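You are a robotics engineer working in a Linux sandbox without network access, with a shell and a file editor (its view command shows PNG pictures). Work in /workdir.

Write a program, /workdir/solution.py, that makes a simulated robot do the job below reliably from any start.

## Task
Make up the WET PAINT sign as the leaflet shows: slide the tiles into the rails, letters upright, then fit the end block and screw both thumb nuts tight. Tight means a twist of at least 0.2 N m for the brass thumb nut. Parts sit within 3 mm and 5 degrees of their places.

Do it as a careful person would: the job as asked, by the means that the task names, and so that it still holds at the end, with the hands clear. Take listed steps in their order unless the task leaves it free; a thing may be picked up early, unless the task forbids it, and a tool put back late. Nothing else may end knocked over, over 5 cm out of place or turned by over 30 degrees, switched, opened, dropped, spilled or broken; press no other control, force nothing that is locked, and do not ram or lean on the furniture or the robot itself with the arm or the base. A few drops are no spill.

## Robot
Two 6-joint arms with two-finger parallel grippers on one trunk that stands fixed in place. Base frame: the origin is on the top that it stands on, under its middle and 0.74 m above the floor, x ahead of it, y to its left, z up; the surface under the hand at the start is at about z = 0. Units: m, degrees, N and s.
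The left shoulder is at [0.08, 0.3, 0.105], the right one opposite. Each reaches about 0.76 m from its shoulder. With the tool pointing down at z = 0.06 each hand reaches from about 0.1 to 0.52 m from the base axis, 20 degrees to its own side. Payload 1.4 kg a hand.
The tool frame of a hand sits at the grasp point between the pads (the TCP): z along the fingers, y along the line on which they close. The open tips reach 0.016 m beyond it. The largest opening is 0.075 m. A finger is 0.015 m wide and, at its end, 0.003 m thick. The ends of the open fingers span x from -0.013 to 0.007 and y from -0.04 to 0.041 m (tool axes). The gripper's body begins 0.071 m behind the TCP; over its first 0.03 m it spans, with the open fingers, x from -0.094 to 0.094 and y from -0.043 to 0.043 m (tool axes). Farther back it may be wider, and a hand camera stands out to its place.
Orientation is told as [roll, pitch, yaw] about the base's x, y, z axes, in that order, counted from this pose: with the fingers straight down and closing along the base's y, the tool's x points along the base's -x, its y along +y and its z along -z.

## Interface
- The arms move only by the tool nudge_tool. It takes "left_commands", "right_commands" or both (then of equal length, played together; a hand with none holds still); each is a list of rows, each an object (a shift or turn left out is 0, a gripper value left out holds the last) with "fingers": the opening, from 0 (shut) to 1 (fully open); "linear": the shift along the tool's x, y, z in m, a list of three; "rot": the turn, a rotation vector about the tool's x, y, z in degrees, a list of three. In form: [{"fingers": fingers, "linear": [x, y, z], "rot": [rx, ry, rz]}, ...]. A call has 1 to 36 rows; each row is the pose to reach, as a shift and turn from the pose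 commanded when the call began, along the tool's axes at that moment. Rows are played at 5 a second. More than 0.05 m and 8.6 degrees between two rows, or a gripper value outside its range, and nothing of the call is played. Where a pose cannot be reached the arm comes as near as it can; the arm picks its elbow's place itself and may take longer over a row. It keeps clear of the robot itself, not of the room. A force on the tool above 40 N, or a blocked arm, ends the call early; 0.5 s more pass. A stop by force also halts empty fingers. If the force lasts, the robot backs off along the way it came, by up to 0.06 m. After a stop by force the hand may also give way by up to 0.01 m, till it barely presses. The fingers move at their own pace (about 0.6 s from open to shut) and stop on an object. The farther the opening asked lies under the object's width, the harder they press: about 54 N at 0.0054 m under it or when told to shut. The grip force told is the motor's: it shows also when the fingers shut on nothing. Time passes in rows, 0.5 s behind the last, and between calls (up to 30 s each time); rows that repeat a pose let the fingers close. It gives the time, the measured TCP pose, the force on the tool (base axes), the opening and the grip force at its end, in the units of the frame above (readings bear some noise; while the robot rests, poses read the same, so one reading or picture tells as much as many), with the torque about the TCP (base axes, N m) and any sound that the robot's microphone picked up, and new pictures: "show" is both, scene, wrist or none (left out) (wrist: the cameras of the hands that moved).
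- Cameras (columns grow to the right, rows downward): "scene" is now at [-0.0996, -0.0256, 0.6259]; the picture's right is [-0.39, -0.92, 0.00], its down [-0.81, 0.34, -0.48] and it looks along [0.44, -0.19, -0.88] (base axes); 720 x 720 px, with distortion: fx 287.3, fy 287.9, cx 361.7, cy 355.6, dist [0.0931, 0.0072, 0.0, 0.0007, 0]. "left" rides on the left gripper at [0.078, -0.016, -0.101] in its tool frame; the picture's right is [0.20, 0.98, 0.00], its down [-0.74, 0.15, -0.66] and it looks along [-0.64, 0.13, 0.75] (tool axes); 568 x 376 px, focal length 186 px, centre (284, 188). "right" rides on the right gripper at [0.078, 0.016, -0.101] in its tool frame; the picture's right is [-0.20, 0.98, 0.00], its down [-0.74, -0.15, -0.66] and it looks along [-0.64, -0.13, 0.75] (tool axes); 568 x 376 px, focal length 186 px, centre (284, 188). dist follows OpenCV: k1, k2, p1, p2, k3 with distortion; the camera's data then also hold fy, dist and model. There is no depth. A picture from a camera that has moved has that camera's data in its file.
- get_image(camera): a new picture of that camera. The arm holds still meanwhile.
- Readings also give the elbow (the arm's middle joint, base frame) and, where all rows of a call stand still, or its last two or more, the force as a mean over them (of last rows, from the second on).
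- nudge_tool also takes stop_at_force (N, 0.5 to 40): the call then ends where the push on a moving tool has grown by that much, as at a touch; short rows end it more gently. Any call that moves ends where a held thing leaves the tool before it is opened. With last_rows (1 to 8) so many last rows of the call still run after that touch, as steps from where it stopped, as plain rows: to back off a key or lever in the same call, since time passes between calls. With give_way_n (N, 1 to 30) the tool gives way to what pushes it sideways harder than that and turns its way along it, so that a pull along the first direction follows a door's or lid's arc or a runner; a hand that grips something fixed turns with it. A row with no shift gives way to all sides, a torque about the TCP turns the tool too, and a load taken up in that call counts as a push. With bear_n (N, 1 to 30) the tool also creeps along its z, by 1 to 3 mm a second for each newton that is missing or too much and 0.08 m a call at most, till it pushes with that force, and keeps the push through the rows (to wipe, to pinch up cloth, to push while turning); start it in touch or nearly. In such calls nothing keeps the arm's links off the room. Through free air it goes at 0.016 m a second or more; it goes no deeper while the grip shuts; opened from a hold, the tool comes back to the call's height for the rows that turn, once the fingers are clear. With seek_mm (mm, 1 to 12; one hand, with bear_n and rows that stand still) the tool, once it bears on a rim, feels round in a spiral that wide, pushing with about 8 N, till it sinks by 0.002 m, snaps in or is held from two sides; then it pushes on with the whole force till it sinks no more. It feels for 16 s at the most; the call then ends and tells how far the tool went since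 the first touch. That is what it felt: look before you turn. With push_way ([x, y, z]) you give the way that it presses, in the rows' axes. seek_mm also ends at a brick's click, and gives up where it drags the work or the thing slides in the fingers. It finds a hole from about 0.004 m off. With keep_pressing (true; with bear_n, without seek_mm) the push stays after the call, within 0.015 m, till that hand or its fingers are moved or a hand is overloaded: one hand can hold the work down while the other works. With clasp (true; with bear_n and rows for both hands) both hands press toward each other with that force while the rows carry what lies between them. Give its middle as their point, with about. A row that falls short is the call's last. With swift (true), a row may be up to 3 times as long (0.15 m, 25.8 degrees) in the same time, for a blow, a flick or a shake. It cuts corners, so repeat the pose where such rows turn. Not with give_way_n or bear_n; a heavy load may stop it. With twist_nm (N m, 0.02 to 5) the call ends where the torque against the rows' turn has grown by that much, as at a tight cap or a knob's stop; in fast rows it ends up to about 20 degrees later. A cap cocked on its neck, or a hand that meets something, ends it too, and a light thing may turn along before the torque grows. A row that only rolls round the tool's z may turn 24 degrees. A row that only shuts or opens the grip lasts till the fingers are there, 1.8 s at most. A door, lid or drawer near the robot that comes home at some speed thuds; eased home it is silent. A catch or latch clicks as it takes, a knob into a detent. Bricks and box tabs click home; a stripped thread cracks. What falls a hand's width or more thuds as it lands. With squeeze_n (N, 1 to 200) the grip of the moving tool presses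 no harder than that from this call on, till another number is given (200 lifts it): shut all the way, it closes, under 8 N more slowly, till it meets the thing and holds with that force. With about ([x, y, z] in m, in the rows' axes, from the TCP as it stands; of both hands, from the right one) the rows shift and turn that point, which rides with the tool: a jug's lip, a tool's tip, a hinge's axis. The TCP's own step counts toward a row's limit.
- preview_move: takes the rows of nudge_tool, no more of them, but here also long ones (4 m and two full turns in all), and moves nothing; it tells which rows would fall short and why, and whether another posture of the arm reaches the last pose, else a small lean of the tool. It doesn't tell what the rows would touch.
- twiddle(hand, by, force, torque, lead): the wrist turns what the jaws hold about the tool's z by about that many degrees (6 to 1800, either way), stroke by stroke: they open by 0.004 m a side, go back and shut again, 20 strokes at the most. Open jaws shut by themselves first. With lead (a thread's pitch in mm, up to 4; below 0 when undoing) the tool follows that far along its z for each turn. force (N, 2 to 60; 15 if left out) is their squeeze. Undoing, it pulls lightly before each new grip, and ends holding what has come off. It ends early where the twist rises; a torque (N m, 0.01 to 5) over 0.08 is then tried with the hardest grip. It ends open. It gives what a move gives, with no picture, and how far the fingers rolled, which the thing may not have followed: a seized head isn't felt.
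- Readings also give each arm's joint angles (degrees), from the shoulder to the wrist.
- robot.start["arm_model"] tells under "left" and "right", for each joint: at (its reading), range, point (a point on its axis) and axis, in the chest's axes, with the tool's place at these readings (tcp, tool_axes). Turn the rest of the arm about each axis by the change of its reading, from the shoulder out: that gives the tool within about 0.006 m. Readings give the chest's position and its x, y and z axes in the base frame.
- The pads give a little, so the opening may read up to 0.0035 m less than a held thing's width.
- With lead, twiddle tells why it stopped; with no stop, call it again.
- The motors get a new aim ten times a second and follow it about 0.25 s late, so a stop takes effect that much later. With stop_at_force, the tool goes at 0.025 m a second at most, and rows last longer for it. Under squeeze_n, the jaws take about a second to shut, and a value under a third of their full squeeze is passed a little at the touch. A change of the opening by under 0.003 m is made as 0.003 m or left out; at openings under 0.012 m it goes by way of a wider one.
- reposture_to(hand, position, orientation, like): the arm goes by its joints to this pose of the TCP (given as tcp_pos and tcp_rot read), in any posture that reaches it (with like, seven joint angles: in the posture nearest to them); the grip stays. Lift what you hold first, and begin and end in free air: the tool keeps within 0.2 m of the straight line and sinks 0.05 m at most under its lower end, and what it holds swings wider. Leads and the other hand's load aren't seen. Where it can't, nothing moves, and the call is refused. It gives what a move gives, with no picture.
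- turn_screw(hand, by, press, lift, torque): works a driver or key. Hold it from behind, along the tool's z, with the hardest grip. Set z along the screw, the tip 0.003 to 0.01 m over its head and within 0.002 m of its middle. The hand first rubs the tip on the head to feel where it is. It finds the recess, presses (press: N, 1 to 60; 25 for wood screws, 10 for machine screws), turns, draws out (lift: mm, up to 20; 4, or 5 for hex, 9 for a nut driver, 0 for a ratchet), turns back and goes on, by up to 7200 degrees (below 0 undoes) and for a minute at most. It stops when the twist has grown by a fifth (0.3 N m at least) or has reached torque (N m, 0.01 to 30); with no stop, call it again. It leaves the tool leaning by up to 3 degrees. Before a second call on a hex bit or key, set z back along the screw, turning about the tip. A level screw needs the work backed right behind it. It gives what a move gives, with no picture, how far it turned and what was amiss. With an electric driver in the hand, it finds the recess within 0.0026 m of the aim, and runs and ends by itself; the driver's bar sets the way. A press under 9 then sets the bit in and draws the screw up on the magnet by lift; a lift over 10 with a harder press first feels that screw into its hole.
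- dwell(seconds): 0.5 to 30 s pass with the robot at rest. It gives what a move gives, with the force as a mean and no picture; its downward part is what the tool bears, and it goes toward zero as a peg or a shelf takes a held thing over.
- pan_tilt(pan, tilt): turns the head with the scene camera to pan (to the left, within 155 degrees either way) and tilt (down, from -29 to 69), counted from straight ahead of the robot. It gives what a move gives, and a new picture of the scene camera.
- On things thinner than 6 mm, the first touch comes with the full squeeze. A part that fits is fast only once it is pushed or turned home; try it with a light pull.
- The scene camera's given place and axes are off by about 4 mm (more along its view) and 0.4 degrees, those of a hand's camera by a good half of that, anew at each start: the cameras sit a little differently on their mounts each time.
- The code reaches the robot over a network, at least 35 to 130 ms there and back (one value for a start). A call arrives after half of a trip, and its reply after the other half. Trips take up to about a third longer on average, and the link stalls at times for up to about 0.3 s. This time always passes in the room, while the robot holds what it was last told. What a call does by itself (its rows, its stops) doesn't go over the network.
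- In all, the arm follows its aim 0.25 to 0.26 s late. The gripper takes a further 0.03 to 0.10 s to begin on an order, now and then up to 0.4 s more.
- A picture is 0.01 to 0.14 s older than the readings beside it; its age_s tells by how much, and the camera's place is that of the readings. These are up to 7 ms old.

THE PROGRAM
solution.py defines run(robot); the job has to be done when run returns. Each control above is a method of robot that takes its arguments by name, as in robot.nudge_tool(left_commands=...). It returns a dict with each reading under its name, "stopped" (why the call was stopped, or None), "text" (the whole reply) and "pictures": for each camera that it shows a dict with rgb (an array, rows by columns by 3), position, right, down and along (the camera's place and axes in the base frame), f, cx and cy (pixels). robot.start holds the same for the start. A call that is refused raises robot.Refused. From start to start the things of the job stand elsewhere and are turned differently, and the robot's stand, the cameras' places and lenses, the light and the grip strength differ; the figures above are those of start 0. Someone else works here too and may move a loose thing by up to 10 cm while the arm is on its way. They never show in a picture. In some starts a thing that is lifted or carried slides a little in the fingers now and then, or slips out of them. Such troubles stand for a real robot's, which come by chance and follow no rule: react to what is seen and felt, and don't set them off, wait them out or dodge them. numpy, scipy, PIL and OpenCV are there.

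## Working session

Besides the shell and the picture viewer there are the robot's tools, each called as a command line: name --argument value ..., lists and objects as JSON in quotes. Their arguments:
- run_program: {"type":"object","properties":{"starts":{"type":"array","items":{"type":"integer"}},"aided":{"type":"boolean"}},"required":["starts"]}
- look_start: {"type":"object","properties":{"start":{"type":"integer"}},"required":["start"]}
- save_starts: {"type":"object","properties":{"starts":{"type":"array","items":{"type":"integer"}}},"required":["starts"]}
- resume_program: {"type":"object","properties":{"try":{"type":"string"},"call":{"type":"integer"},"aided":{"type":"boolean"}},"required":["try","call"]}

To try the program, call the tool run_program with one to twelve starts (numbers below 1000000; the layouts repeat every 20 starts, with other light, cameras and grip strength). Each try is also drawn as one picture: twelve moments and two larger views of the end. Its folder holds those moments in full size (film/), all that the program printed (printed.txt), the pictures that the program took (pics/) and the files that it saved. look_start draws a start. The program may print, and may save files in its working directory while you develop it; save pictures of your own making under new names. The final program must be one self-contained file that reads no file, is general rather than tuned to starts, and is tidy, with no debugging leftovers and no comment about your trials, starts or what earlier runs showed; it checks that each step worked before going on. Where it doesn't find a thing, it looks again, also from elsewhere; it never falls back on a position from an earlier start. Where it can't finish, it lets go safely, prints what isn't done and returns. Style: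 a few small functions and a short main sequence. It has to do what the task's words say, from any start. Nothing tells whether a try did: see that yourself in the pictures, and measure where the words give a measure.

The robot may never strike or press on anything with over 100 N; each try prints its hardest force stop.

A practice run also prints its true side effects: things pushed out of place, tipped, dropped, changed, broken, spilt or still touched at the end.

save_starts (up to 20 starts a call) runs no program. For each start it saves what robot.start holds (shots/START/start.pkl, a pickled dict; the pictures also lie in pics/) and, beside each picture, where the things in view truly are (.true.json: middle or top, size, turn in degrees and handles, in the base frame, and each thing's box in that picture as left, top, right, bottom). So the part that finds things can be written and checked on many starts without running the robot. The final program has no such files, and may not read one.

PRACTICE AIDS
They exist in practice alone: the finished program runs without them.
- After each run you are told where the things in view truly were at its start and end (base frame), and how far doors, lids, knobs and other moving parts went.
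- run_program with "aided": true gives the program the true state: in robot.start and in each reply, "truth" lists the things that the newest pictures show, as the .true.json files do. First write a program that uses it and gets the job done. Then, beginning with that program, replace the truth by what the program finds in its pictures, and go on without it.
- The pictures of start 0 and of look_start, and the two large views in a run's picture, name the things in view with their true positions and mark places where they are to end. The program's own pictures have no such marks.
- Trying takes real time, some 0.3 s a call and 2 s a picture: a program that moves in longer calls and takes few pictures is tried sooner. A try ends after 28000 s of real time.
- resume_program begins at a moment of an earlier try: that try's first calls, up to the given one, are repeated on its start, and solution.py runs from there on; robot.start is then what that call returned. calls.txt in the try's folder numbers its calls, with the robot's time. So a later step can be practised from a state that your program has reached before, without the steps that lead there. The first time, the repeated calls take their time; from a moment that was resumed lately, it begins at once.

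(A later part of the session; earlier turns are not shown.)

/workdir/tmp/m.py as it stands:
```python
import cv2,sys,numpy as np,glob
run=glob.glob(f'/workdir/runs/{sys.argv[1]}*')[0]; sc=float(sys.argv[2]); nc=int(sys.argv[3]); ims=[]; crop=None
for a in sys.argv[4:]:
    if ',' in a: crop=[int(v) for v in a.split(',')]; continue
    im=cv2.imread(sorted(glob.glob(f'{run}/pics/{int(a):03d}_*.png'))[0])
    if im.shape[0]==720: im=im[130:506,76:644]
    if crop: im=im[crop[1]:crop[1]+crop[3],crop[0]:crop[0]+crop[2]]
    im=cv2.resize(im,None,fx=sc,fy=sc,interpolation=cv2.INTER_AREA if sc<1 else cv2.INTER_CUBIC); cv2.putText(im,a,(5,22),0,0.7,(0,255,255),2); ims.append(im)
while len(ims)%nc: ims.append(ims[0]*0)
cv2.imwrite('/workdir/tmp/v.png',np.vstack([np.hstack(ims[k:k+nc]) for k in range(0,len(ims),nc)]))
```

View /workdir/runs/079_start823/film.png

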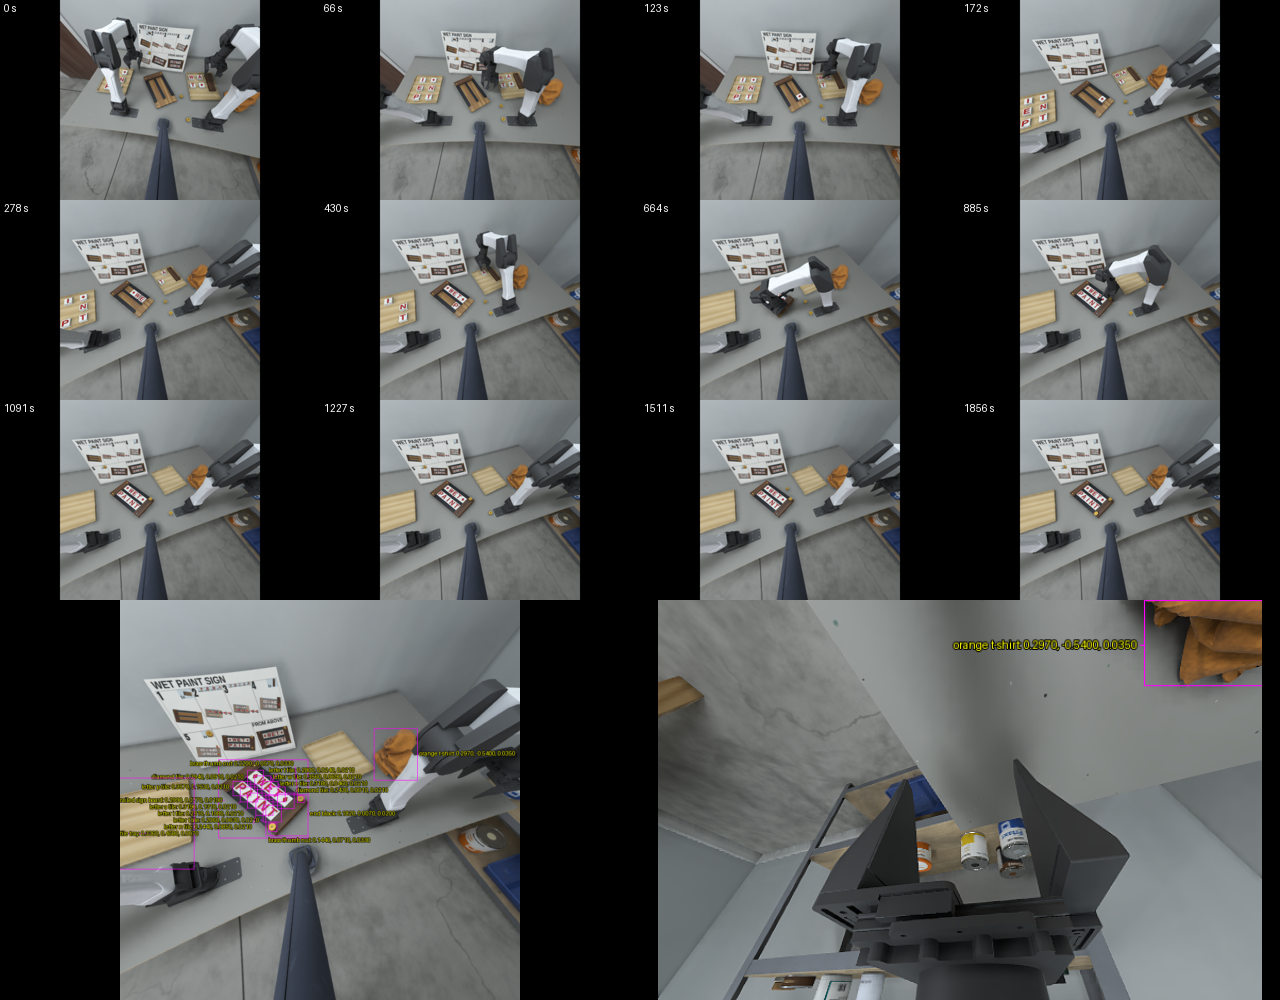

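```bash
cd /workdir && cat src/e_arm.py
```

```text
# ---------------------------------------------------------------- the arms

DOWN = np.diag([-1.0, 1, -1, 1])
JOINTS = [0, 1, 3, 4, 5, 6]
FULL_OPENING, FINGER_TIP, CARRY_HEIGHT = 75 * MM, 16 * MM, 70 * MM
SHOULDER_OUT, UPPER_ARM, FOREARM, WRIST_LINK, FOREARM_SET = 0.02, 0.264, 0.2523, 0.0741, np.radians(13.74)
POSTS = np.array([(0.1, 0.3), (0, 0), (0.1, -0.3)])
WRIST_IN_TOOL, LEAST_ELBOW = np.array([-0.044, 0, -0.1663, 1]), np.radians(29)
HAND_OUTLINE = np.array([*itertools.product((-90, 0, 90), (-45, 45), [-71]), (0, -35, 12), (0, 35, 12)]) * MM
SWING_RADIUS = 0.25


def hand_solids(tool_in_camera, opening):
    """What the gripper may hide from its own camera."""
    parts = [[(x, y, z) for x in (-40, 22) for y in (-48, 48) for z in (-69, -170)]]
    for side in (-1, 1):
        rings = (((-7, 9.5), (-1, 3), 18), ((-15, 10), (-1, 5), 9), ((-64, 14), (-1, 27), -70))
        parts.append([(x, side * (opening / 2 / MM + y), z) for xs, ys, z in rings for x in xs for y in ys])
    return [(hull_planes(apply(tool_in_camera, np.array(part) * MM)), HAND, HAND) for part in parts]


def cramping(tools, things):
    """The cost of bringing the hand close to the things, for any array of tool poses."""
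    gaps = [clearance(tools[..., :3, :] @ (*point, 1), things) for point in HAND_OUTLINE]
    return (np.maximum(22 - np.min(gaps, axis=0) / MM, 0) / 5) ** 2


class Linkage:
    """The geometry of one arm, and the errors of its readings as its camera has measured them.

    The errors are the offsets of the six joints, a twist of the arm's foot and a twist of its flange.
    rest is what they leave unexplained at the place of the last picture.
    """

    def __init__(self, start, hand):
        model, chest = start["arm_model"][hand], np.array(start["chest position"])
        self.hand, self.inward = hand, 1 if hand == "right" else -1
        self.zero, self.limits = np.radians(model["at"])[JOINTS], np.radians(model["range"])[JOINTS]
        self.limits[2, 0] = LEAST_ELBOW
        self.points, self.axes = np.array(model["point"])[JOINTS] + chest, np.array(model["axis"])[JOINTS]
        self.axes /= norm(self.axes, axis=1, keepdims=True)
        self.tool = frame(np.array(model["tcp"]) + chest)
        self.tool[:3, :3] = rotation(model["tool_axes"])
        self.base, self.obstacles = self.points[0, :2], []
        self.forget()

    def forget(self):
        """Drops what has been measured; returns the covariance of the errors, which are least in the arm's middle."""
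        self.errors, self.rest, self.rest_at = np.zeros(18), np.zeros(6), np.zeros(3)
        mix = np.eye(18)
        mix[6:9] -= self.slopes(self.posture(self.around(0, 0.31, 0.1)), np.eye(4))[:3]
        mix[6:9, 6:9] = np.eye(3)
        offsets = np.radians([0.8, 1.2, 1.2, 4, 2, 2])
        return mix @ independent(offsets, spread(4, 4, 1, 0.4), spread(1.5, 1.5, 0.6, 0.6)) @ mix.T

    def correct(self, change):
        self.errors = self.errors + change

    def forward(self, joints):
        """Tool pose and Jacobian at these joint angles."""
        T, points, axes = np.eye(4), np.zeros((6, 3)), np.zeros((6, 3))
        for k, R in enumerate(Rotation.from_rotvec(self.axes * (joints - self.zero)[:, None]).as_matrix()):
            points[k], axes[k] = apply(T, self.points[k]), T[:3, :3] @ self.axes[k]
            T[:3, 3], T[:3, :3] = points[k] - T[:3, :3] @ R @ self.points[k], T[:3, :3] @ R
        T = T @ self.tool
        return T, np.vstack([np.cross(axes, T[:3, 3] - points).T, axes.T])

    def posture(self, T):
        """Rough joint angles for any array of tool poses; the elbow stays straight where they are too far."""
        x, y, z = np.moveaxis(T[..., :3, :] @ WRIST_IN_TOOL - (*self.base, self.points[1, 2]), -1, 0)
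        swing = np.arctan2(y, x)
        cos, sin = np.cos(swing)[..., None], np.sin(swing)[..., None]
        ahead, aside = cos * T[..., 0, :3] + sin * T[..., 1, :3], cos * T[..., 1, :3] - sin * T[..., 0, :3]
        dip = np.arctan2(-T[..., 2, 2], ahead[..., 2])
        out, up = np.hypot(x, y) - SHOULDER_OUT - WRIST_LINK * np.cos(dip), z + WRIST_LINK * np.sin(dip)
        stretch = (out ** 2 + up ** 2 - UPPER_ARM ** 2 - FOREARM ** 2) / (2 * UPPER_ARM * FOREARM)
        bend = np.arccos(np.clip(stretch, -1, 1))
        upper = np.arctan2(up, out) + np.arctan2(FOREARM * np.sin(bend), UPPER_ARM + FOREARM * np.cos(bend))
        tip, roll = np.arcsin(aside[..., 2]), np.arctan2(aside[..., 0], aside[..., 1])
        return np.stack([self.inward * swing, np.pi / 2 - upper, bend + FOREARM_SET, dip + upper - bend - FOREARM_SET,
                         np.pi / 2 - self.inward * tip, self.inward * roll], -1)

    def inverse(self, T):
        """Exact joint angles for one tool pose."""
        joints = self.posture(T)
        for _ in range(4):
            there, J = self.forward(joints)
            joints = joints + np.linalg.solve(J.T @ J + 1e-6 * np.eye(6), J.T @ twist_between(there, T))
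            joints[2] = max(joints[2], FOREARM_SET + 0.1)
        return joints

    def ends(self, errors):
        """The errors of foot and flange as poses."""
        foot = frame((*self.base, 0))
        return nudged(foot, errors[6:12]) @ inv(foot), nudged(np.eye(4), errors[12:])

    def modelled(self, joints, errors):
        foot, flange = self.ends(errors)
        return foot @ self.forward(joints + errors[:6])[0] @ flange

    def slopes(self, joints, mount):
        """How the errors twist something that rides on the tool."""
        T, *others = (self.modelled(joints, self.errors + step) @ mount for step in 1e-6 * np.eye(19, 18, -1))
        return np.array([twist_between(T, other) for other in others]).T / 1e-6

    def rest_near(self, T):
        return self.rest * np.exp(-(norm(T[:3, 3] - self.rest_at) / 0.2) ** 2)

    def truly(self, joints):
        """The true pose of the tool where the motors read these angles."""
        T = self.modelled(joints, self.errors)
        return nudged(T, self.rest_near(T))

    def solve(self, T):
        """The angles that the motors read where the tool truly is at T."""
        foot, flange = self.ends(self.errors)
        return self.inverse(inv(foot) @ nudged(T, -self.rest_near(T)) @ inv(flange)) - self.errors[:6]

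    def angles(self, T):
        """The same, roughly, for any array of true poses."""
        foot, flange = self.ends(self.errors)
        return self.posture(inv(foot) @ T @ inv(flange)) - self.errors[:6]

    def room(self, T):
        """Degrees left to the nearest end of a joint at these true poses."""
        joints = self.angles(T)
        return np.degrees(np.minimum(joints - self.limits[:, 0], self.limits[:, 1] - joints).min(-1))

    def strain(self, T):
        """How hard true poses are for the arm: 0 in easy reach, infinite out of it."""
        room, near_mast = self.room(T), np.maximum(np.degrees(self.angles(T)[..., 0]) - 60, 0)
        near_foot = np.maximum(0.18 - norm(T[..., :2, 3] - self.base, axis=-1), 0)
        cost = (np.maximum(14 - room, 0) / 4) ** 2 + (near_mast / 10) ** 2 + (near_foot / 0.04) ** 2
        return np.where(room > 2.5, cost + cramping(T, self.obstacles), np.inf)

    def leaned(self, T):
        """T, or T leaned about the finger tips as far as the arm's reach asks."""
        swing = self.inward * self.posture(T)[0]
        for lean in np.radians(np.arange(0, 50, 2)):
            turned = nudged(T, lean * np.array([0, 0, 0, np.sin(swing), -np.cos(swing), 0]))
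            turned[:3, 3] += FINGER_TIP * (T[:3, 2] - turned[:3, 2])
            if self.room(turned) > 2:
                return turned
        return T

    def around(self, swing, radius, height, roll=0):
        """An upright tool pose, with the wrist at this radius from the arm's base, swung toward the mast."""
        wrist = frame((*self.base, height), self.inward * swing) @ frame((radius, 0, 0), roll) @ DOWN
        return self.leaned(wrist @ frame((-WRIST_IN_TOOL[0], 0, 0)))

    def gate(self, T):
        """A pose near T from which the hand can swing and roll clear of mast, shoulder and leaflet."""
        swing, radius = np.degrees(self.posture(T)[0]), norm((T @ WRIST_IN_TOOL)[:2] - self.base)
        now, clear = (frame((*self.base, 0), self.inward * angle) for angle in (swing, min(swing, 55)))
        return self.leaned(clear @ frame((SWING_RADIUS - radius, 0, 0)) @ inv(now) @ T)


class Arm(Linkage):
    """One arm, moved in true poses. held is the part in its hand, grip the tool's pose in that part's frame."""

    def __init__(self, robot, hand):
        super().__init__(robot.start, hand)
        self.robot, self.parked, self.barred = robot, False, False
        self.held = self.grip = self.came_from = None
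        self.take(robot.start)
        self.aim, self.lens, self.lens_support = self.read, np.eye(4), 0

    def take(self, reply):
        """Notes a reply's readings."""
        roll, pitch, yaw = reply[self.hand + "_tcp_rot"]
        self.readings = reply[self.hand + "_joint angles"]
        self.read = frame(reply[self.hand + "_tcp_pos"], yaw, pitch, roll) @ DOWN
        self.opening, self.twist = reply[self.hand + "_grip_width"], reply[self.hand + "_wrist_torque"][2]
        self.joints = self.inverse(self.read)
        self.carry()

    def carry(self):
        self.pose = self.truly(self.joints)
        if self.held:
            self.held.pose = self.pose @ inv(self.grip)

    def seen_at(self, tool):
        """Notes the true pose of the tool that a picture has shown."""
        self.rest, self.rest_at = twist_between(self.modelled(self.joints, self.errors), tool), tool[:3, 3]
        self.carry()

    def commands(self, aims, opening=None):
        """The rows that lead through these poses; their turn counts on past half a revolution."""
        rows, last = [], np.zeros(3)
        fingers = {} if opening is None else {"fingers": float(min(opening / FULL_OPENING, 1))}
        for aim in aims:
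            shift, turn = np.split(twist_between(np.eye(4), inv(self.aim) @ aim), 2)
            last = min(turn, turn * (1 - 2 * np.pi / max(norm(turn), 1e-9)), key=lambda way: norm(way - last))
            rows.append({"linear": shift.tolist(), "rot": np.degrees(last).tolist(), **fingers})
        return {self.hand + "_commands": rows}

    def play(self, aims, opening=None, **options):
        """Commands a list of poses, as read. Tells whether a twist stopped them; any other stop is Trouble."""
        for first in range(0, len(aims), 36):
            part = aims[first:first + 36]
            reply = self.robot.nudge_tool(**self.commands(part, opening), **options)
            self.take(reply)
            self.barred = "out of reach" in reply["text"]
            self.aim = self.read if reply["stopped"] or self.barred else part[-1]
            if self.held and self.opening < self.held.shape.size[0] - 6 * MM:
                self.held = None
                raise Trouble(f"a part slipped out of the {self.hand} hand")
            if reply["stopped"] and "twist_nm" in options and "torque grew" in reply["stopped"]:
                return True
            if reply["stopped"]:
                raise Trouble(reply["stopped"])
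        return False

    def resync(self):
        """Commands the aim once more as a pose in the base frame, since stops shift the pose that rows count from."""
        turns = Rotation.from_matrix((self.aim @ DOWN)[:3, :3]).as_euler("xyz", degrees=True)
        with contextlib.suppress(self.robot.Refused):
            self.take(self.robot.reposture_to(hand=self.hand, position=self.aim[:3, 3].tolist(),
                                              orientation=turns.tolist(), like=self.readings))

    def follow(self, goals, step=30 * MM, turn=5.5, **options):
        """Goes through true poses, the joints turning evenly between them and the height changing evenly too."""
        aims, last = [], self.joints
        for goal in goals:
            joints = self.solve(goal)
            way = np.array([self.forward(q)[0] for q in np.linspace(last, joints, 7)])
            steps = np.reshape([twist_between(a, b) for a, b in zip(way, way[1:])], (6, 2, 3))
            count = int(6 * (norm(steps, axis=2) / (step, np.radians(turn))).max()) + 1
            for share in np.arange(1, count + 1) / count:
                aims.append(self.forward(last + (joints - last) * share)[0])
                aims[-1][2, 3] = way[0, 2, 3] + (way[-1, 2, 3] - way[0, 2, 3]) * share
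            last = joints
        return self.play(aims, **options)

    def line(self, goal, step=10 * MM, **options):
        """Moves the tool straight to a true pose."""
        twist = twist_between(self.pose, goal)
        count = int(norm(twist[:3]) / step) + 1
        return self.follow([nudged(self.pose, twist * k / count) for k in range(1, count + 1)], **options)

    def rise(self, height):
        """Lifts the hand; where the robot bars that, next to the arm's own foot, it first slides outward."""
        outward = self.read[:2, 3] - self.base
        if norm(outward) < 0.16 and self.short_rows([self.leaned(raised(self.pose, height))]):
            self.line(frame((*outward / norm(outward) * 25 * MM, 4 * MM)) @ self.pose)
        self.line(self.leaned(raised(self.pose, height)))
        self.resync()

    def settle(self, goal, within, tries=8):
        """Creeps to a true pose against the joints' friction and sag; returns the twist that is left."""
        for _ in range(tries):
            if (abs(twist_between(self.pose, goal)) <= within).all():
                break
            short = twist_between(self.read, self.forward(self.solve(goal))[0])
            lead = twist_between(self.read, self.aim) + 0.9 * short
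            self.play([nudged(self.read, np.clip(lead, -spread(7, 6, 2.5, 2.5), spread(7, 16, 2.5, 2.5)))])
        return twist_between(self.pose, goal)

    def arrive(self, goal, within, tries=8, step=10 * MM):
        """Goes straight to a true pose that nothing should bar, and settles there."""
        self.line(goal, step)
        self.settle(goal, within, tries)
        short = self.settle(goal, spread(3, 2.5, 4, 4), 4)
        if norm(short[:2]) > 5 * MM or short[2] < -3 * MM:
            raise Trouble(f"the {self.hand} hand does not get to its place")

    def fingers(self, opening):
        self.play([self.aim], opening)

    def travel(self, goal, **options):
        """Goes over everything on the table to a true pose."""
        start = self.around(0, SWING_RADIUS, 0.16) if self.parked else self.pose
        start, end = (self.leaned(raised(T, max(CARRY_HEIGHT - T[2, 3], 0))) for T in (start, goal))
        way = [self.around(-100, SWING_RADIUS, 0.16)] if self.parked else []
        near = abs(self.posture(start) - self.posture(end)).max() < np.radians(20)
        way += [start] + ([] if near else [self.gate(T) for T in (start, end)]) + [end, goal]
        self.parked = False
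        self.follow(way, **options)

    def park(self):
        """Swings out to the side, clear of the other arm and of the scene camera's view."""
        if not self.parked:
            start = self.leaned(raised(self.pose, max(CARRY_HEIGHT - self.pose[2, 3], 0)))
            swing = min(np.degrees(self.joints[0]), 55)
            self.follow([start, self.gate(start), self.around(swing, SWING_RADIUS, 0.16),
                         self.around(-100, SWING_RADIUS, 0.16), self.around(-100, 0.31, 0.16)])
            self.fingers(FULL_OPENING)
            self.resync()
            self.parked = True

    def short_rows(self, poses):
        """The numbers of those true poses, taken in turn, that the robot says it would not reach."""
        text = self.robot.preview_move(**self.commands([self.forward(self.solve(T))[0] for T in poses]))["text"]
        return [int(row) for row in re.findall(r"\d+", text.split("(")[0])]

    def can(self, poses, opening, margin):
        """Whether the robot itself is out of the way at these true poses, even this much nearer to its posts."""
        if abs(self.opening - opening) > 5 * MM:
            self.fingers(opening)
        swings = np.linspace(min(np.degrees(self.joints[0]), 55), min(np.degrees(self.posture(poses[0])[0]), 55), 4)
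        way = [self.around(swing, 0.3, 0.1) for swing in swings] + [self.gate(poses[0])]
        tested = [frame((*margin * gap / norm(gap), 0)) @ T
                  for T in poses for gap in sorted(POSTS - T[:2, 3], key=norm)[:2]]
        return all(row <= len(way) for row in self.short_rows(way + tested))

    def find_lens(self, view):
        """Measures from the open fingers how the camera sits against its given place; the clearest picture counts."""
        given, fingers = view.pose, [Thing("fingers", self.read)]
        fit(view, fingers, fingers, independent(spread(2.5, 3, 0.25, 0.25), EXACT), (10, 6, 4, 3, 2, 2))
        support = view.support(fingers, fingers)
        if support > self.lens_support:
            self.lens, self.lens_support = inv(given) @ view.pose, support
        view.pose = given

    def view(self):
        """A new picture from the hand's camera, placed where the camera is believed to be."""
        view = View(self.robot.get_image(camera=self.hand)["pictures"][self.hand])
        if self.opening > FULL_OPENING - 0.3 * MM:
            self.find_lens(view)
        view.mount, self.rest = inv(self.read) @ view.pose @ self.lens, np.zeros(6)
        self.carry()
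        view.pose, view.solids = self.pose @ view.mount, hand_solids(inv(view.mount), self.opening)
        return view


# ---------------------------------------------------------------- learning from the hand cameras

LEAST_SUPPORT = {kind: 0.45 if "nut" in kind else 0.55 for kind in SHAPES}
LEAST_SUPPORT.update(board=0.36, block=0.4, back=0.4, blank=0.3, I=0.42)
JITTER, DRIFT = spread(1.2, 1, 0.25, 0.25), spread(0.3, 0.05, 0.03, 0.15)


def shows(view, thing, things):
    """Whether a thing's outline lies on the picture's edges. The parts on the board count for the edges they hide."""
    riders = [part for part in things if thing.kind == "board" and part.pose[2, 3] > 10 * MM]
    return any(view.support([thing] + more, things) > LEAST_SUPPORT[thing.kind] for more in ([], riders))


def match_view(view, things, wanted, prior, effort):
    """Fits camera and things to a picture; returns whether the wanted thing (or any) shows, and the covariance."""
    expected = [mover.pose for mover in [view] + things]
    if effort or np.degrees(np.diag(prior)[3:6].max() ** 0.5) > 1:
        line_up(view, things, prior[:6, :6])
    if effort == 2 and wanted and wanted.kind in STOCK:
        score, pose = best_match(view, wanted.kind, wanted.pose[:3, 3], 35 * MM)
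        wanted.pose = like(wanted, pose) if score > 0.55 else wanted.pose
    fit(view, things, things, prior, (8, 5, 3, 2), expected)
    unseen = [thing for thing in things if not shows(view, thing, things)]
    cov = fit(view, things, things, prior, (2,), expected, unseen)
    return (wanted not in unseen if wanted else view.support(things, things) > 0.55), cov


class Belief:
    """A Kalman filter over the errors of both arms and the poses of the things."""

    def __init__(self, arms):
        self.arms, self.cov = arms, block_diag(*[arm.forget() for arm in arms])
        for arm in arms:
            arm.carry()
        self.drop_things()

    def drop_things(self):
        self.rows = {arm: np.arange(18) + 18 * k for k, arm in enumerate(self.arms)}
        self.cov = self.cov[:36, :36]

    def expect(self, arm, view, things, jitter):
        """How the twists of camera and things hang on the filter's state, and their covariance."""
        for thing in things:
            if thing not in self.rows:
                self.rows[thing], self.cov = np.arange(6) + len(self.cov), np.pad(self.cov, (0, 6))
            self.cov[self.rows[thing], self.rows[thing]] += thing.doubt ** 2
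            thing.doubt = DRIFT
        picks = np.eye(len(self.cov))
        camera = arm.slopes(arm.joints, view.mount) @ picks[self.rows[arm]]
        A = np.vstack([camera] + [picks[self.rows[thing]] for thing in things])
        return A, A @ self.cov @ A.T + independent(jitter, np.zeros(6 * len(things)))

    def update(self, A, prior, twists, cov):
        gain = self.cov @ A.T @ inv(prior)
        change = gain @ twists
        self.cov = self.cov - gain @ (prior - cov) @ gain.T
        self.cov = (self.cov + self.cov.T) / 2 + np.diag((0.1 * change) ** 2)
        for owner, rows in self.rows.items():
            owner.correct(change[rows])

    def measure(self, arm, view, things, wanted, effort):
        """Learns from a picture if it shows the wanted thing (or any, with none); effort widens the search."""
        if wanted and effort:
            wanted.doubt = spread(8, 3, 6, 4) if effort == 2 and wanted.kind in STOCK else level(4 * effort, 2 * effort)
        A, prior = self.expect(arm, view, things, JITTER * (1 + 2 * effort))
        movers = [view] + things
        expected = [mover.pose for mover in movers]
        good, cov = match_view(view, things, wanted, prior, effort)
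        tool = view.pose @ inv(view.mount)
        twists = np.concatenate([twist_between(T, mover.pose) for mover, T in zip(movers, expected)])
        for mover, T in zip(movers, expected):
            mover.pose = T
        if good:
            self.update(A, prior, twists, cov)
            view.pose = tool @ view.mount
            arm.seen_at(tool)
        return good
```

```bash
cd /workdir && ls runs/079_start823/pics | grep png | tr '\n' ' '; echo; awk '$4!="preview_move"{printf "%s:%s:%s ", $1,$2,substr($4,1,4)}' runs/079_start823/calls.txt | grep -o '[0-9]*:1[0-4][0-9][0-9]\.[0-9]:[a-z_]*' | grep -v nudg | tr '\n' ' '
```

```text
000_left.png 000_right.png 000_scene.png 009_scene.png 012_left.png 014_left.png 017_left.png 025_right.png 028_right.png 031_right.png 046_right.png 048_right.png 059_right.png 061_right.png 068_right.png 076_right.png 078_right.png 089_right.png 095_right.png 1014_right.png 1016_right.png 1026_right.png 1031_right.png 1043_scene.png 109_scene.png 118_right.png 127_right.png 129_right.png 1309_right.png 140_right.png 142_right.png 149_right.png 1570_right.png 1572_right.png 1582_right.png 1600_left.png 1602_left.png 1612_left.png 1614_left.png 1618_left.png 161_left.png 1623_left.png 1630_left.png 1639_left.png 163_left.png 1647_left.png 1654_left.png 1661_left.png 1670_left.png 1678_left.png 1686_left.png 1694_left.png 1702_left.png 1709_left.png 1722_left.png 1732_left.png 175_left.png 177_left.png 184_left.png 197_right.png 200_right.png 209_right.png 211_right.png 219_right.png 230_left.png 232_left.png 242_left.png 244_left.png 251_left.png 256_left.png 263_left.png 269_left.png 271_left.png 283_left.png 285_left.png 293_left.png 305_right.png 307_right.png 318_right.png 333_left.png 335_left.png 347_left.png 349_left.png 355_left.png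 362_left.png 364_left.png 373_left.png 375_left.png 382_left.png 389_left.png 391_left.png 403_left.png 405_left.png 412_left.png 418_left.png 420_left.png 429_left.png 431_left.png 439_left.png 443_left.png 450_left.png 461_right.png 463_right.png 474_right.png 476_right.png 489_right.png 502_right.png 507_right.png 513_right.png 515_right.png 524_right.png 527_right.png 529_right.png 539_right.png 547_right.png 556_right.png 564_right.png 572_right.png 579_right.png 587_right.png 595_right.png 604_right.png 612_right.png 621_right.png 628_right.png 644_right.png 660_right.png 
608:1018.8:repo 609:1018.8:get_ 613:1032.5:repo 960:1182.1:get_ 962:1184.6:get_ 970:1192.0:repo 972:1197.8:get_ 975:1203.0:repo 977:1208.4:get_ 983:1214.2:repo 987:1225.8:repo 988:1226.8:pan_ 1253:1350.0:get_ 1257:1364.7:repo 1512:1475.3:get_ 1514:1477.8:get_ 1522:1486.0:repo 1524:1493.2:get_ 1528:1499.2:repo 
```

```bash
cd /workdir && cat src/f_plan.py
```

```text
# ---------------------------------------------------------------- choosing hand, grip and way

LEANS = (0, 8, -8, 16, -16, 24, -24, 32, -32)
RELAY_COST, ROBOT_FRONT, FAR_OUT = 8, 0.115, 0.43
PLAY = np.array([16, 8, 50]) * MM


def grips_of(turns, above):
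    """Tool poses in a part's frame, the finger tips this far (mm) above its foot, and the cost of their lean."""
    choices = list(itertools.product(turns, LEANS))
    grips = [frame((0, 0, above * MM), turn, lean) @ frame((0, 0, FINGER_TIP)) @ DOWN for turn, lean in choices]
    return np.array(grips), np.array([(lean / 10) ** 2 for _, lean in choices])


def chance(shape, setbacks):
    """Extra costs that make a repeated attempt differ from the one before."""
    return np.random.default_rng(setbacks).random(shape) * 2 * setbacks


def across(grip):
    """Whether a grip closes along the part's x."""
    return abs(grip[..., 0, 1]) > 0.7


def crowding(part, grip, opening, things):
    """The cost of bringing the fingers close to other things, as they come down open and shut on the part."""
    shut, wide_open = part.shape.size[0 if across(grip) else 1] / 2 / MM + 3, opening / 2 / MM
    points = [(x, side * y, z) for z, x0, x1, thick in FINGER_CUTS for x in np.linspace(x0, x1, 3)
              for y in np.linspace(shut, wide_open + thick + 2, 4) for side in (-1, 1)]
    gap = clearance(apply(part.pose @ grip, np.array(points) * MM), [t for t in things if t is not part]).min()
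    return max(5 - gap / MM, 0) ** 2 / 2


def strains(arms, sites, grips):
    """The worst strain along each site's poses, by arm, site and grip."""
    return np.array([arm.strain(sites[:, :, None] @ grips).max(1) for arm in arms])


def free_spots(part, things):
    """Places on the bare table between the arms with room for the part and the fingers: from above, then down."""
    spots = np.array([frame((x, y, 0), yaw) for x in np.arange(0.14, FAR_OUT, 0.02)
                      for y in np.arange(-0.24, 0.25, 0.02) for yaw in range(0, 360, 30)])
    outline = apply(spots, part.foot(1.1, 3) + (0, 0, 2 * MM))
    clear = clearance(outline, [t for t in things if t is not part]).min(1) > 20 * MM
    spots = spots[clear & (outline[..., 0].min(1) > ROBOT_FRONT)]
    return np.stack([raised(spots, 20 * MM), spots], 1)


def easiest(arms, costs, sites, grips, width, source=None, openings=None, margin=6 * MM):
    """The cheapest arm, site and grip that keep clear of the robot itself; the other arm is parked for it.

    The fingers are width apart at the sites. Choices that turn out to be barred there become infinite in costs.
    """
    known, doubts = {}, np.zeros_like(costs)

    def can(arm, poses, opening):
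        key = arm.hand, poses.tobytes(), opening
        if key not in known:
            known[key] = arm.can(poses, opening, margin)
        return known[key]

    while np.isfinite(costs.min()) and len(known) < 400:
        a, site, grip = np.unravel_index((costs + doubts).argmin(), costs.shape)
        arms[1 - a].park()
        if source is not None and not can(arms[a], source @ grips[grip], openings[grip]):
            costs[a, :, grip] = np.inf
        elif not can(arms[a], sites[site] @ grips[grip], width):
            costs[a, site, (grips == grips[grip]).all((1, 2))] = np.inf
            doubts[a, site] += 0.3
        else:
            return arms[a], site, grip
        doubts[a] += 0.3
    raise Trouble("no hand reaches the place")


def plan_move(arms, things, part, places, setbacks):
    """Arm, grip and opening that take a part to one of the places, or to a spot from which a hand can.

    Also returns the index of that place or the pose of that spot. After setbacks the choice varies.
    """
    turns = {"nut": range(0, 360, 30), "block": (90, 270)}.get(part.kind, range(0, 360, 90))
    grips, leans = grips_of(turns, 5.5 if part.kind in ("nut", "block") else 4.5)
    width, fitting = part.shape.size[0], across(grips) | (part.kind == "nut")
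    source = np.array([raised(part.pose, 15 * MM), part.pose])
    take = strains(arms, source[None], grips) + leans + np.where(fitting, 0, 5)
    sites, put = places, strains(arms, places, grips) + np.where(fitting, leans, np.inf)
    if setbacks or (take + put).min() > 2:
        finisher, place, last = easiest(arms, put, places, grips, width)
        spots, k = free_spots(part, things), arms.index(finisher)
        there = strains(arms, spots, grips)
        onward = there[k, :, last, None] + put[k, place, last] + leans[last] + RELAY_COST
        sites, put = [*places, *spots], np.concatenate([put, there + leans + onward], 1)
    openings = np.minimum(np.where(fitting, *part.shape.size[:2])[:, None] + PLAY, FULL_OPENING).ravel()
    grips, costs = grips.repeat(len(PLAY), 0), (take + put).repeat(len(PLAY), 2)
    costs += [crowding(part, *choice, things) + k % len(PLAY) for k, choice in enumerate(zip(grips, openings))]
    costs += chance((2, 1, len(grips)), setbacks) + chance((len(sites), 1), setbacks) / 3
    arm, site, grip = easiest(arms, costs, sites, grips, width, source, openings, (6 - setbacks) * MM)
    return arm, grips[grip], openings[grip], (site if site < len(places) else sites[site][1])
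```

```bash
cd /workdir && python3 tmp/m.py 079_start823 0.8 3 78 89 95 1016 1026 1031
```

```text
(no output)
```

View /workdir/tmp/v.png

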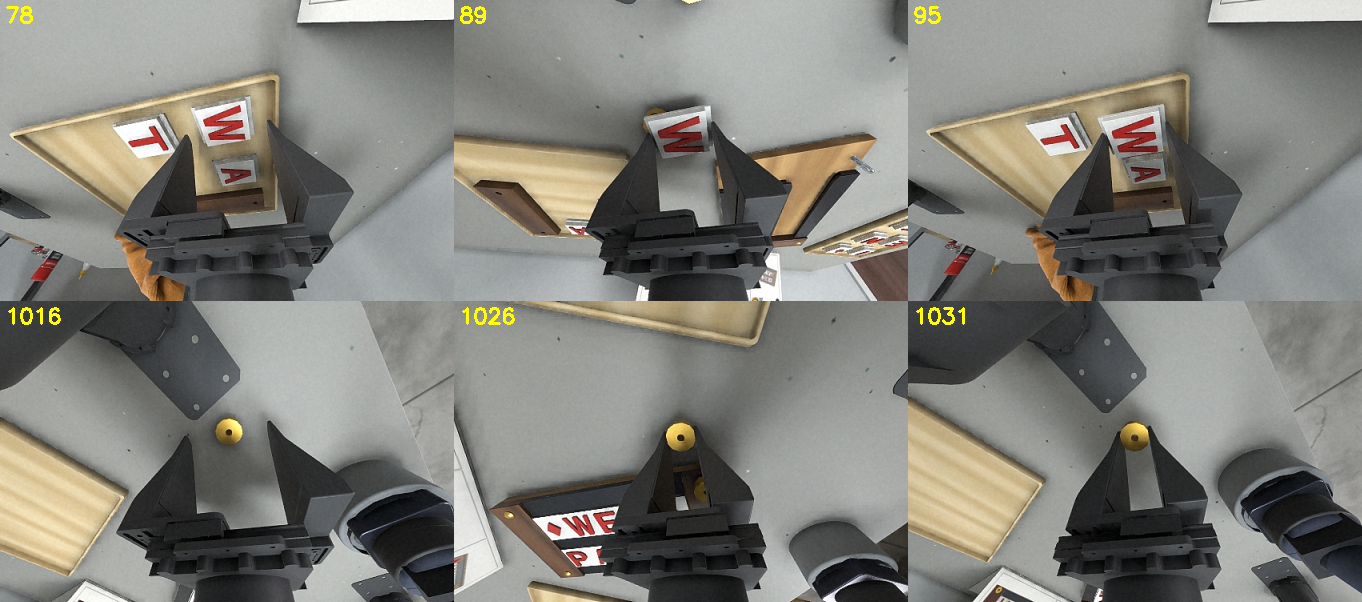

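```bash
cd /workdir && cat src/d_find.py; cat src/z_debug.py | head -90; cat dev/lib.py | head -60
```

```text
# ---------------------------------------------------------------- finding things

def plan_of(shape, cell, margin):
    """How a shape looks from above, as features."""
    half = np.round((shape.size[:2] / 2 + margin) / cell).astype(int)
    fine = np.zeros((*(4 * (2 * half[::-1] + 1)), 3), np.float32)
    fine[:] = (COLOURS[TABLE] + COLOURS[TRAY]) / 2
    for outline, _, _, top, _ in sorted(shape.prisms, key=lambda prism: prism[2]):
        corners = (np.array(outline) * MM / cell + half) * 4 + 1.5
        cv2.fillPoly(fine, [corners.round().astype(np.int32)], COLOURS[top].tolist())
    coarse = cv2.resize(fine, None, fx=0.25, fy=0.25, interpolation=cv2.INTER_AREA)
    return features(cv2.GaussianBlur(coarse, (0, 0), 0.6))


def best_match(view, kind, centre, radius, shape=None):
    """Score and pose where a thing of this kind fits best about a centre; brass glints, so its light counts less."""
    shape, weights = shape or SHAPES[kind], np.float32([0.4 if kind == "nut" else 1, 1, 1])
    cell, height = max(2 * MM, shape.size.max() / 70), {"block": 6, "nut": 9, "board": 17}.get(kind, 12) * MM
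    plan = plan_of(shape, cell, 0 if kind in GLYPHS else 7 * MM)
    steps, half = int(radius / cell), np.array(plan.shape[1::-1]) // 2
    grid = np.dstack(np.meshgrid(*[np.arange(-steps - h, steps + h + 1) * cell for h in half], [height]))
    grain = np.random.default_rng(0).normal(0, 0.02, grid.shape).astype(np.float32)
    found = []
    for yaw in np.arange(0, SYMMETRY.get(kind, 360), 5) - 180:
        chart = sample(view.feat, view.project(apply(frame(centre, yaw), grid))) + grain
        _, score, _, at = cv2.minMaxLoc(cv2.matchTemplate(chart * weights, plan * weights, cv2.TM_CCOEFF_NORMED))
        found.append((score, frame(centre, yaw) @ frame((*(np.array(at) - steps) * cell, 0))))
    return max(found, key=lambda match: match[0])


def like(thing, pose, period=None):
    """The pose, or that of its look-alikes which is turned most like the thing."""
    turn = yaw_of(thing.pose) - yaw_of(pose)
    return pose @ frame(yaw=turn - wrap(turn, period or SYMMETRY.get(thing.kind, 360)))


def patches(view, material, smallest, longest, hidden=()):
    """Patches of a material's colour within the arms' range, off the hidden things: middle, size (mm), turn."""
    grid = np.dstack(np.meshgrid(np.arange(-50, 600, 2), np.arange(-800, 750, 2), [13])) * MM
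    px = view.project(grid)
    chart, shown = sample(view.feat, px), view.inside(px)
    grey = shown & (norm(chart[..., 1:], axis=-1) < 0.2)
    light, redder, yellower = np.moveaxis(chart - (np.median(chart[grey], axis=0) if grey.any() else 0), -1, 0)
    mask = shown & {RED: redder - yellower > 0.3,
                    FACE: (light > 0.1) & (abs(redder) < 0.1) & (abs(yellower) < 0.12),
                    BRASS: (yellower > 0.45) & (redder < 0.3),
                    BROWN: (redder > 0.12) & (abs(yellower - 0.14) < 0.16) & (light < -0.08),
                    TRAY: (yellower > 0.14) & (redder < 0.28) & (light > -0.15)}[material]
    for thing in hidden:
        mask &= (abs(apply(inv(thing.pose), grid)) > thing.shape.size / 2 + 10 * MM)[..., :2].any(-1)
    mask = cv2.morphologyEx(mask.astype(np.uint8), cv2.MORPH_OPEN, np.ones((7, 7) if material == BROWN else (1, 1)))
    count, labels, stats, _ = cv2.connectedComponentsWithStats(mask)
    boxes = [cv2.minAreaRect((grid[labels == k][:, :2] / MM).astype(np.float32))
             for k in range(1, count) if stats[k, cv2.CC_STAT_AREA] * 4 > smallest]
    return [(np.r_[middle, 0] * MM, size, turn) for middle, size, turn in boxes if max(size) < longest]


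def trays_in(view, board, earlier):
    """The trays, each where it suits the picture better: at its patch of colour, or where it was before."""
    trays = earlier + [Thing("tray", frame(middle, turn + 90 * (size[0] > size[1])))
                       for middle, size, turn in patches(view, TRAY, 15000, 320, [board]) if min(size) > 190]
    for tray in trays:
        tray.doubt = level(5, 3)
        fit(view, [tray], [tray], independent(EXACT, tray.doubt), (4, 3))
    trays.sort(key=lambda tray: -view.support([tray], [tray]))
    return [tray for k, tray in enumerate(trays) if all(apart(tray, better) > 0.2 for better in trays[:k])]


def leaflets_in(view):
    """The stand of the leaflet; the front edge of its white patch is where it meets the table."""
    stands = [Thing("leaflet", frame(middle, wrap(turn, 90)) @ frame((-min(size) / 2 * MM, 0, 0)))
              for middle, size, turn in patches(view, FACE, 4000, 600) if max(size) > 400 and middle[0] > 0.35]
    for stand in stands:
        fit(view, [stand], [stand], independent(EXACT, level(10, 3)), (16, 10, 6, 3))
    return stands


def tiles_in(view):
    """The tiles that show, each red patch given the letter that suits it best among those of the sign."""
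    letters = ROWS[0][0] + ROWS[1][0]
    tried = [{letter: best_match(view, letter, middle, 8 * MM) for letter in GLYPHS}
             for middle, _, _ in patches(view, RED, 140, 64)]
    scores = np.array([[spot[letter][0] for letter in letters] for spot in tried]).reshape(-1, len(letters))
    return [Thing(letters[k], tried[i][letters[k]][1]) for i, k in zip(*linear_sum_assignment(scores, maximize=True))
            if scores[i, k] > max(0.6, scores[i].max() - 0.06)]


def parts_in(view, board):
    """The tiles, block and nuts that show, as if they lay on the table; a tile face down is a "back".

    Small patches of brass on the screwed block are screws. On the board's busy ground a part need match less well.
    """
    parts, screwed_block = tiles_in(view), Thing("block", board.pose @ frame((-STUD_X * MM, 0, 0)))
    brass = [middle for middle, size, _ in patches(view, BRASS, 120, 70)
             if max(size) > 18 or clearance(middle[None], [screwed_block])[0] > 10 * MM]
    white = [middle for middle, _, _ in patches(view, FACE, 1300, 80, parts)]
    brown = [middle for middle, size, _ in patches(view, BROWN, 4000, 202, [screwed_block])
             if max(size) > 165 and min(size) < 82]
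    for kind, least, found in (("nut", 0.66, brass), ("back", 0.52, white), ("block", 0.42, brown)):
        tried = sorted((best_match(view, kind, middle, 22 * MM) for middle in found), key=lambda match: -match[0])
        for score, pose in tried:
            part, on_board = Thing(kind, pose), clearance(pose[None, :3, 3], [board])[0] < 5 * MM
            twin = any(better.kind == kind and apart(part, better) < 15 * MM for better in parts)
            if score > least - 0.12 * on_board and not twin:
                parts.append(part)
    return parts


def rested(part, pose, share, things):
    """The part as it would come to rest from this pose: askew, if this share of its underside spans an edge."""
    foot, flat = part.foot(share, 13), frame((*pose[:2, 3], 0), yaw_of(pose))
    bodies = [(thing.pose, thing.shape.solids) for thing in things]
    heights = 1 - np.minimum(cast(flat[:3, 3] + (0, 0, 1), apply(flat, foot), bodies)[1], 1)
    *slopes, height = linprog([0, 0, 1], -(foot + (0, 0, 1)), -heights, bounds=(None, None)).x
    return Thing(part.kind, flat @ frame((0, 0, height), 0, *np.degrees(np.arctan(slopes)) * (-1, 1)))


def likeliest(view, guesses, scenery):
    """Fits each guess to the picture; returns the one that the edges bear out best, and its support."""
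    for guess in guesses:
        fit(view, [guess], scenery + [guess], independent(EXACT, spread(4, 2, 3, 6)), (8, 5, 3, 2))
    return max(((guess, view.support([guess], scenery + [guess])) for guess in guesses), key=lambda pair: pair[1])


def how_it_lies(view, part, things):
    """A part that may have fallen, as a picture from close by shows it.

    A nut may also stand on its rim, or be upturned: then its hub makes the top look uneven.
    """
    scenery = [thing for thing in things if thing is not part]
    seen = like(part, best_match(view, part.kind, part.pose[:3, 3], 35 * MM)[1])
    sight = view.pose[:3, 3] - seen[:3, 3]
    places = [frame(sight / sight[2] * (height * MM - seen[2, 3])) @ seen for height in (0, 4, 8, 13, 19, 26)]
    best, support = likeliest(view, [rested(part, T, share, scenery) for T in places for share in (0.6, 1.1)], scenery)
    if part.kind == "nut":
        ground = 0 if tilt_of(best.pose) > 20 else best.pose[2, 3]
        nearer = seen[:3, 3] + sight / sight[2] * (ground - seen[2, 3] + np.array([4 * MM, 4 * MM, 0]))
        wheels = [Thing("standing nut", frame(nearer, turn)) for turn in range(0, 360, 30)]
        wheel, more = likeliest(view, wheels, scenery)
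        rings = np.array([np.c_[disc(0, 0, radius, 24), np.full(24, 13.8)] for radius in range(5, 10)]) * MM
        bends = abs(np.diff(sample(view.feat, view.project(apply(best.pose, rings)))[..., 0], 2, axis=0)).max(0)
        if more > support + 0.2:
            best, support = wheel, more
        elif np.percentile(bends, 70) > 0.032:
            best = Thing("upturned nut", best.pose)
    return best if support > 0.45 else part


class Bench:
    """What is known to be on the table.

    Parts go from loose to fitted (on the board, still movable) to fixed (one body with the board).
    """

    def __init__(self):
        self.board, self.trays, self.leaflets = Thing("board"), [], []
        self.loose, self.fitted, self.fixed = [], [], []

    @property
    def things(self):
        return [self.board] + self.fitted + self.trays + self.loose

    def seat(self, x, y, z):
        """The pose of a part at this place on the board (mm)."""
        return self.board.pose @ frame(np.array([x, y, z]) * MM)

    def place_of(self, thing):
        """Where on the board a thing is (mm), and how it is turned against it."""
        T = inv(self.board.pose) @ thing.pose
        return *(T[:3, 3] / MM), yaw_of(T)

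    def mount(self, part):
        self.loose.remove(part)
        self.fitted.append(part)

    def fix(self, parts):
        self.board.shape = joined(self.board, parts)
        self.fixed += [(part.kind, inv(self.board.pose) @ part.pose) for part in parts]
        self.loose = [part for part in self.loose if part not in parts]
        self.fitted = [part for part in self.fitted if part not in parts]

    def survey(self, view):
        """Finds everything anew in a picture of the whole table; parts that it does not show stay as they were."""
        score, pose = best_match(view, "board", (0.3, 0, 0), 0.4, joined(self.board, self.fitted))
        if score < 0.5:
            raise Trouble("the board is not to be seen")
        shift = (like(self.board, pose, 180) if self.fitted or self.fixed else pose) @ inv(self.board.pose)
        for thing in [self.board] + self.fitted:
            thing.pose, thing.doubt = shift @ thing.pose, level(5, 3)
        earlier = [part for part in self.loose if part.pose[2, 3] < 30 * MM and part.kind != "back"]
        self.loose, self.trays = [], trays_in(view, self.board, self.trays)
        self.leaflets = leaflets_in(view) or self.leaflets
        self.add_seen(view)
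        flat = [thing for thing in self.things if thing.doubt[2] < MM]
        fit(view, flat, self.things, independent(EXACT, *[thing.doubt for thing in flat]), (3, 2, 2))
        for old in earlier:
            old.doubt = np.maximum(old.doubt, level(5, 3))
            for part in self.loose:
                if part.kind == old.kind and apart(part, old) < 30 * MM:
                    part.pose = like(old, part.pose)
        self.add(earlier)

    def add_seen(self, view):
        parts = parts_in(view, self.board)
        for part in parts:
            self.lay(part, view.pose[:3, 3])
        self.add(parts)

    def add(self, parts):
        """Adds those of the parts that are not known yet."""
        known = self.loose + self.fitted + [Thing(kind, self.board.pose @ place) for kind, place in self.fixed]
        kinds = [thing.kind for thing in known]
        for part in parts:
            gaps = {thing: apart(thing, part) for thing in known if thing.kind == part.kind}
            if min(gaps.values(), default=np.inf) < 1.3 * part.shape.size[0]:
                known.remove(min(gaps, key=gaps.get))
            elif kinds.count(part.kind) < STOCK.count(part.kind):
                self.loose.append(part)
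                kinds.append(part.kind)

    def lay(self, part, eye):
        """Moves a part along the line of sight, from the table onto what lies under it or would hide it."""
        foot, top = apply(part.pose, part.foot(0.8, 13)), (0, 0, part.shape.size[2])
        bodies = [(thing.pose, thing.shape.solids) for thing in [self.board] + self.trays]
        hidden = np.mean(cast(eye, foot + top, bodies)[1] < 1) > 0.4
        source = eye - top if hidden else part.pose[:3, 3] + (0, 0, 1)
        heights = source[2] * (1 - np.minimum(cast(source, foot, bodies)[1], 1))
        part.pose = frame((eye - part.pose[:3, 3]) * np.median(heights) / eye[2]) @ part.pose
        if heights.max() > 6 * MM:
            part.doubt = spread(6, 5, 8, 4)


# ---- development only
import pickle, traceback, time as _time
np.set_printoptions(precision=1,suppress=True,linewidth=220)
_N=[0]; _T=[0,None]; _CALLS=[]
def fmt(t): return np.r_[t[:3]*1000,np.degrees(t[3:])]
def overlay(view,things,scenery,sc=2):
    im=cv2.resize(view.rgb[:,:,::-1].astype(np.uint8),None,fx=sc,fy=sc,interpolation=cv2.INTER_CUBIC)
    for t in things:
        idx,tg,n,st,_=view.edges(t,scenery,2); px=view.project(apply(t.pose,t.shape.points[idx])); off=((tg-px)*n).sum(1)
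        for p,o,s in zip(px,off,st):
            x,y=((p+.5)*sc-.5).round().astype(int); im[y:y+2,x:x+2]=(0,255,0) if abs(o)<1.2 and s>.15 else (255,0,255)
    return im
class _Robot:
    def __init__(s,r): s._r=r; s.start=r.start; s.Refused=r.Refused; s.calls=0
    def __getattr__(s,name):
        def call(**k):
            r=getattr(s._r,name)(**k); s.calls+=1; _T[0]=r.get('time',_T[0]); _T[1]=r.get('truth',_T[1]); _T[2:]=[s.calls]
            if name=='nudge_tool' and (r['stopped'] and 'torque grew' not in r['stopped'] or 'out of reach' in r['text']): print('   !! call',s.calls,[l.replace('approached as far as the arm can','').replace('the arm would meet ','')[:200] for l in r['text'].split('\n') if 'stopped' in l or 'out of reach' in l])
            if name=='nudge_tool':
                odd=[l[:200] for l in r['text'].split('\n') if not re.match(r'(time|left.|right.|chest|head pan|$)',l) and 'stopped' not in l and 'out of reach' not in l and 'stops so far' not in l]
                if odd: print('   !! odd',s.calls,odd)
                _CALLS.append((s.calls,k,r['text']))
            if 'twist_nm' in k: print('   stroke twist',r['left_wrist_torque' if 'left_commands' in k else 'right_wrist_torque'][2])
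            snd=[l for l in r['text'].split('\n') if 'sound' in l or 'heard' in l or 'thud' in l or 'crack' in l]
            if snd: print('   !! sound',s.calls,snd)
            return r
        return call
_view=Arm.view
def _v(self):
    self.last_view=_view(self); return self.last_view
Arm.view=_v
_look=Hands.look
def _l(self,arm,wanted=None):
    p0=arm.pose; g0=arm.grip; _N[0]+=1; ok='FAIL'
    try:
        r=_look(self,arm,wanted); ok=''; return r
    finally:
        v=arm.last_view; near=[t for t in self.bench.things if t is not arm.held]
        sup=[(t,v.support([t],near)) for t in near]
        im=overlay(v,near,near); h=''
        if arm.held:
            v.solids=v.solids[:3]; h=' held %s %.2f'%(fmt(twist_between(inv(g0),inv(arm.grip))),v.support([arm.held],near+[arm.held]) or 0)
            im2=overlay(v,[arm.held],near+[arm.held]); m=(im2[...,1]==255)&(im2[...,0]==0)|(im2[...,1]==0)&(im2[...,0]==255); im[m]=im2[m]
        print(' L%d c%d %s %s%s'%(_N[0],_T[2],arm.hand[0],ok,fmt(twist_between(p0,arm.pose))),' '.join('%s%s:%.2f'%('>'*(t is wanted),t.kind,s) for t,s in sup if (t is wanted or 0<s<.55 and t.kind!='tray'))+h+''.join(' @%s'%np.array(self.bench.place_of(t)) for t in [arm.held]+self.bench.loose+self.bench.fitted[-1:] if t and (t.kind in('nut','block') or t is wanted) and abs(self.bench.place_of(t)[0]-120)<45 and abs(self.bench.place_of(t)[1])<80))
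        cv2.imwrite('o%03d.jpg'%_N[0],im,[1,80])
Hands.look=_l
_pm=plan_move
def plan_move(arms,things,part,places,chance):
    c=_T[2]; arm,grip,op,goal=_pm(arms,things,part,places,chance)
    print(' plan',part.kind,(part.pose[:3,3]*1000).round(),arm.hand,'turn %.0f lean %.0f op %.0f'%(yaw_of(grip@DOWN),tilt_of(grip@DOWN),op*1000),goal if np.ndim(goal)==0 else 'relay %s %.0f'%((goal[:2,3]*1000).round(),yaw_of(goal)),'calls',_T[2]-c)
    return arm,grip,op,goal
_ps=Hands.persist
def _p(self,name,step,*a):
    print('==',name,'t=%.0f call %s'%(_T[0],_T[2:]))
    r=_ps(self,name,step,*a)
    return r
Hands.persist=_p
_sv=Bench.survey
def _s(self,view):
    _N[0]+=1
    try: _sv(self,view)
    finally:
        print(' S%d'%_N[0],' '.join('%s%s:%.2f'%(t.kind,(t.pose[:3,3]*1000).round().astype(int).tolist() if t.kind in('board','nut','block') or t.doubt[2]>MM else '',view.support([t],self.things) or 0) for t in self.things))
        cv2.imwrite('o%03d.jpg'%_N[0],overlay(view,self.things,self.things)[240:1000],[1,85])
Bench.survey=_s
_pst=SignMaker.plan_strokes
def _pp(self,y):
    arm,grip,arc=_pst(self,y); print(' strokes',arm.hand,'lean %.0f'%tilt_of(grip@DOWN),arc[[0,-1]]); return arm,grip,arc
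SignMaker.plan_strokes=_pp
_wr=SignMaker.wring
def _w(self,arm,e):
    m=_wr(self,arm,e); print('  wring %.2f/%.2f'%(m,e)); return m
SignMaker.wring=_w
_st=Arm.settle
def _se(self,goal,within,tries=8):
    c=_T[2]; m=_st(self,goal,within,tries)
    if (abs(m)>within).any(): print('   settle left',fmt(m),_T[2]-c)
    return m
Arm.settle=_se
_cal=Hands.calibrate
def _c(self):
    _cal(self)
    for a in self.arms: print(' cal',a.hand,np.degrees(a.errors[:6]),fmt(a.errors[6:12]),'lens',fmt(twist_between(np.eye(4),a.lens)),'%.2f'%a.lens_support)
Hands.calibrate=_c
_ms=Belief.measure
def _m(self,arm,view,things,wanted,effort):
    if effort: print('   effort',effort)
    return _ms(self,arm,view,things,wanted,effort)
import sys,pickle,glob,time,json
exec(''.join(open('/workdir/src/'+f).read() for f in ('a_geometry.py','b_parts.py','c_vision.py','d_find.py','e_arm.py')))
np.set_printoptions(precision=1,suppress=True,linewidth=200)
def fmt(t): return np.r_[t[:3]*1000,np.degrees(t[3:])]
def kind(n): return 'board' if 'board' in n else 'tray' if 'tray' in n else 'block' if n=='end block' else 'nut' if 'nut' in n else ('*' if 'diamond' in n else n.split()[1].upper()) if 'tile' in n else None
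def true_things(truth):
    out={}
    for x in truth:
        k=kind(x['name'])
        if k: t=Thing(k,frame((*x['centre'][:2],x['foot_top_z'][0]),x['yaw'])); t.doubt=level(.4,.3); out[k,tuple(x['centre'])]=t
    return list(out.values())
```

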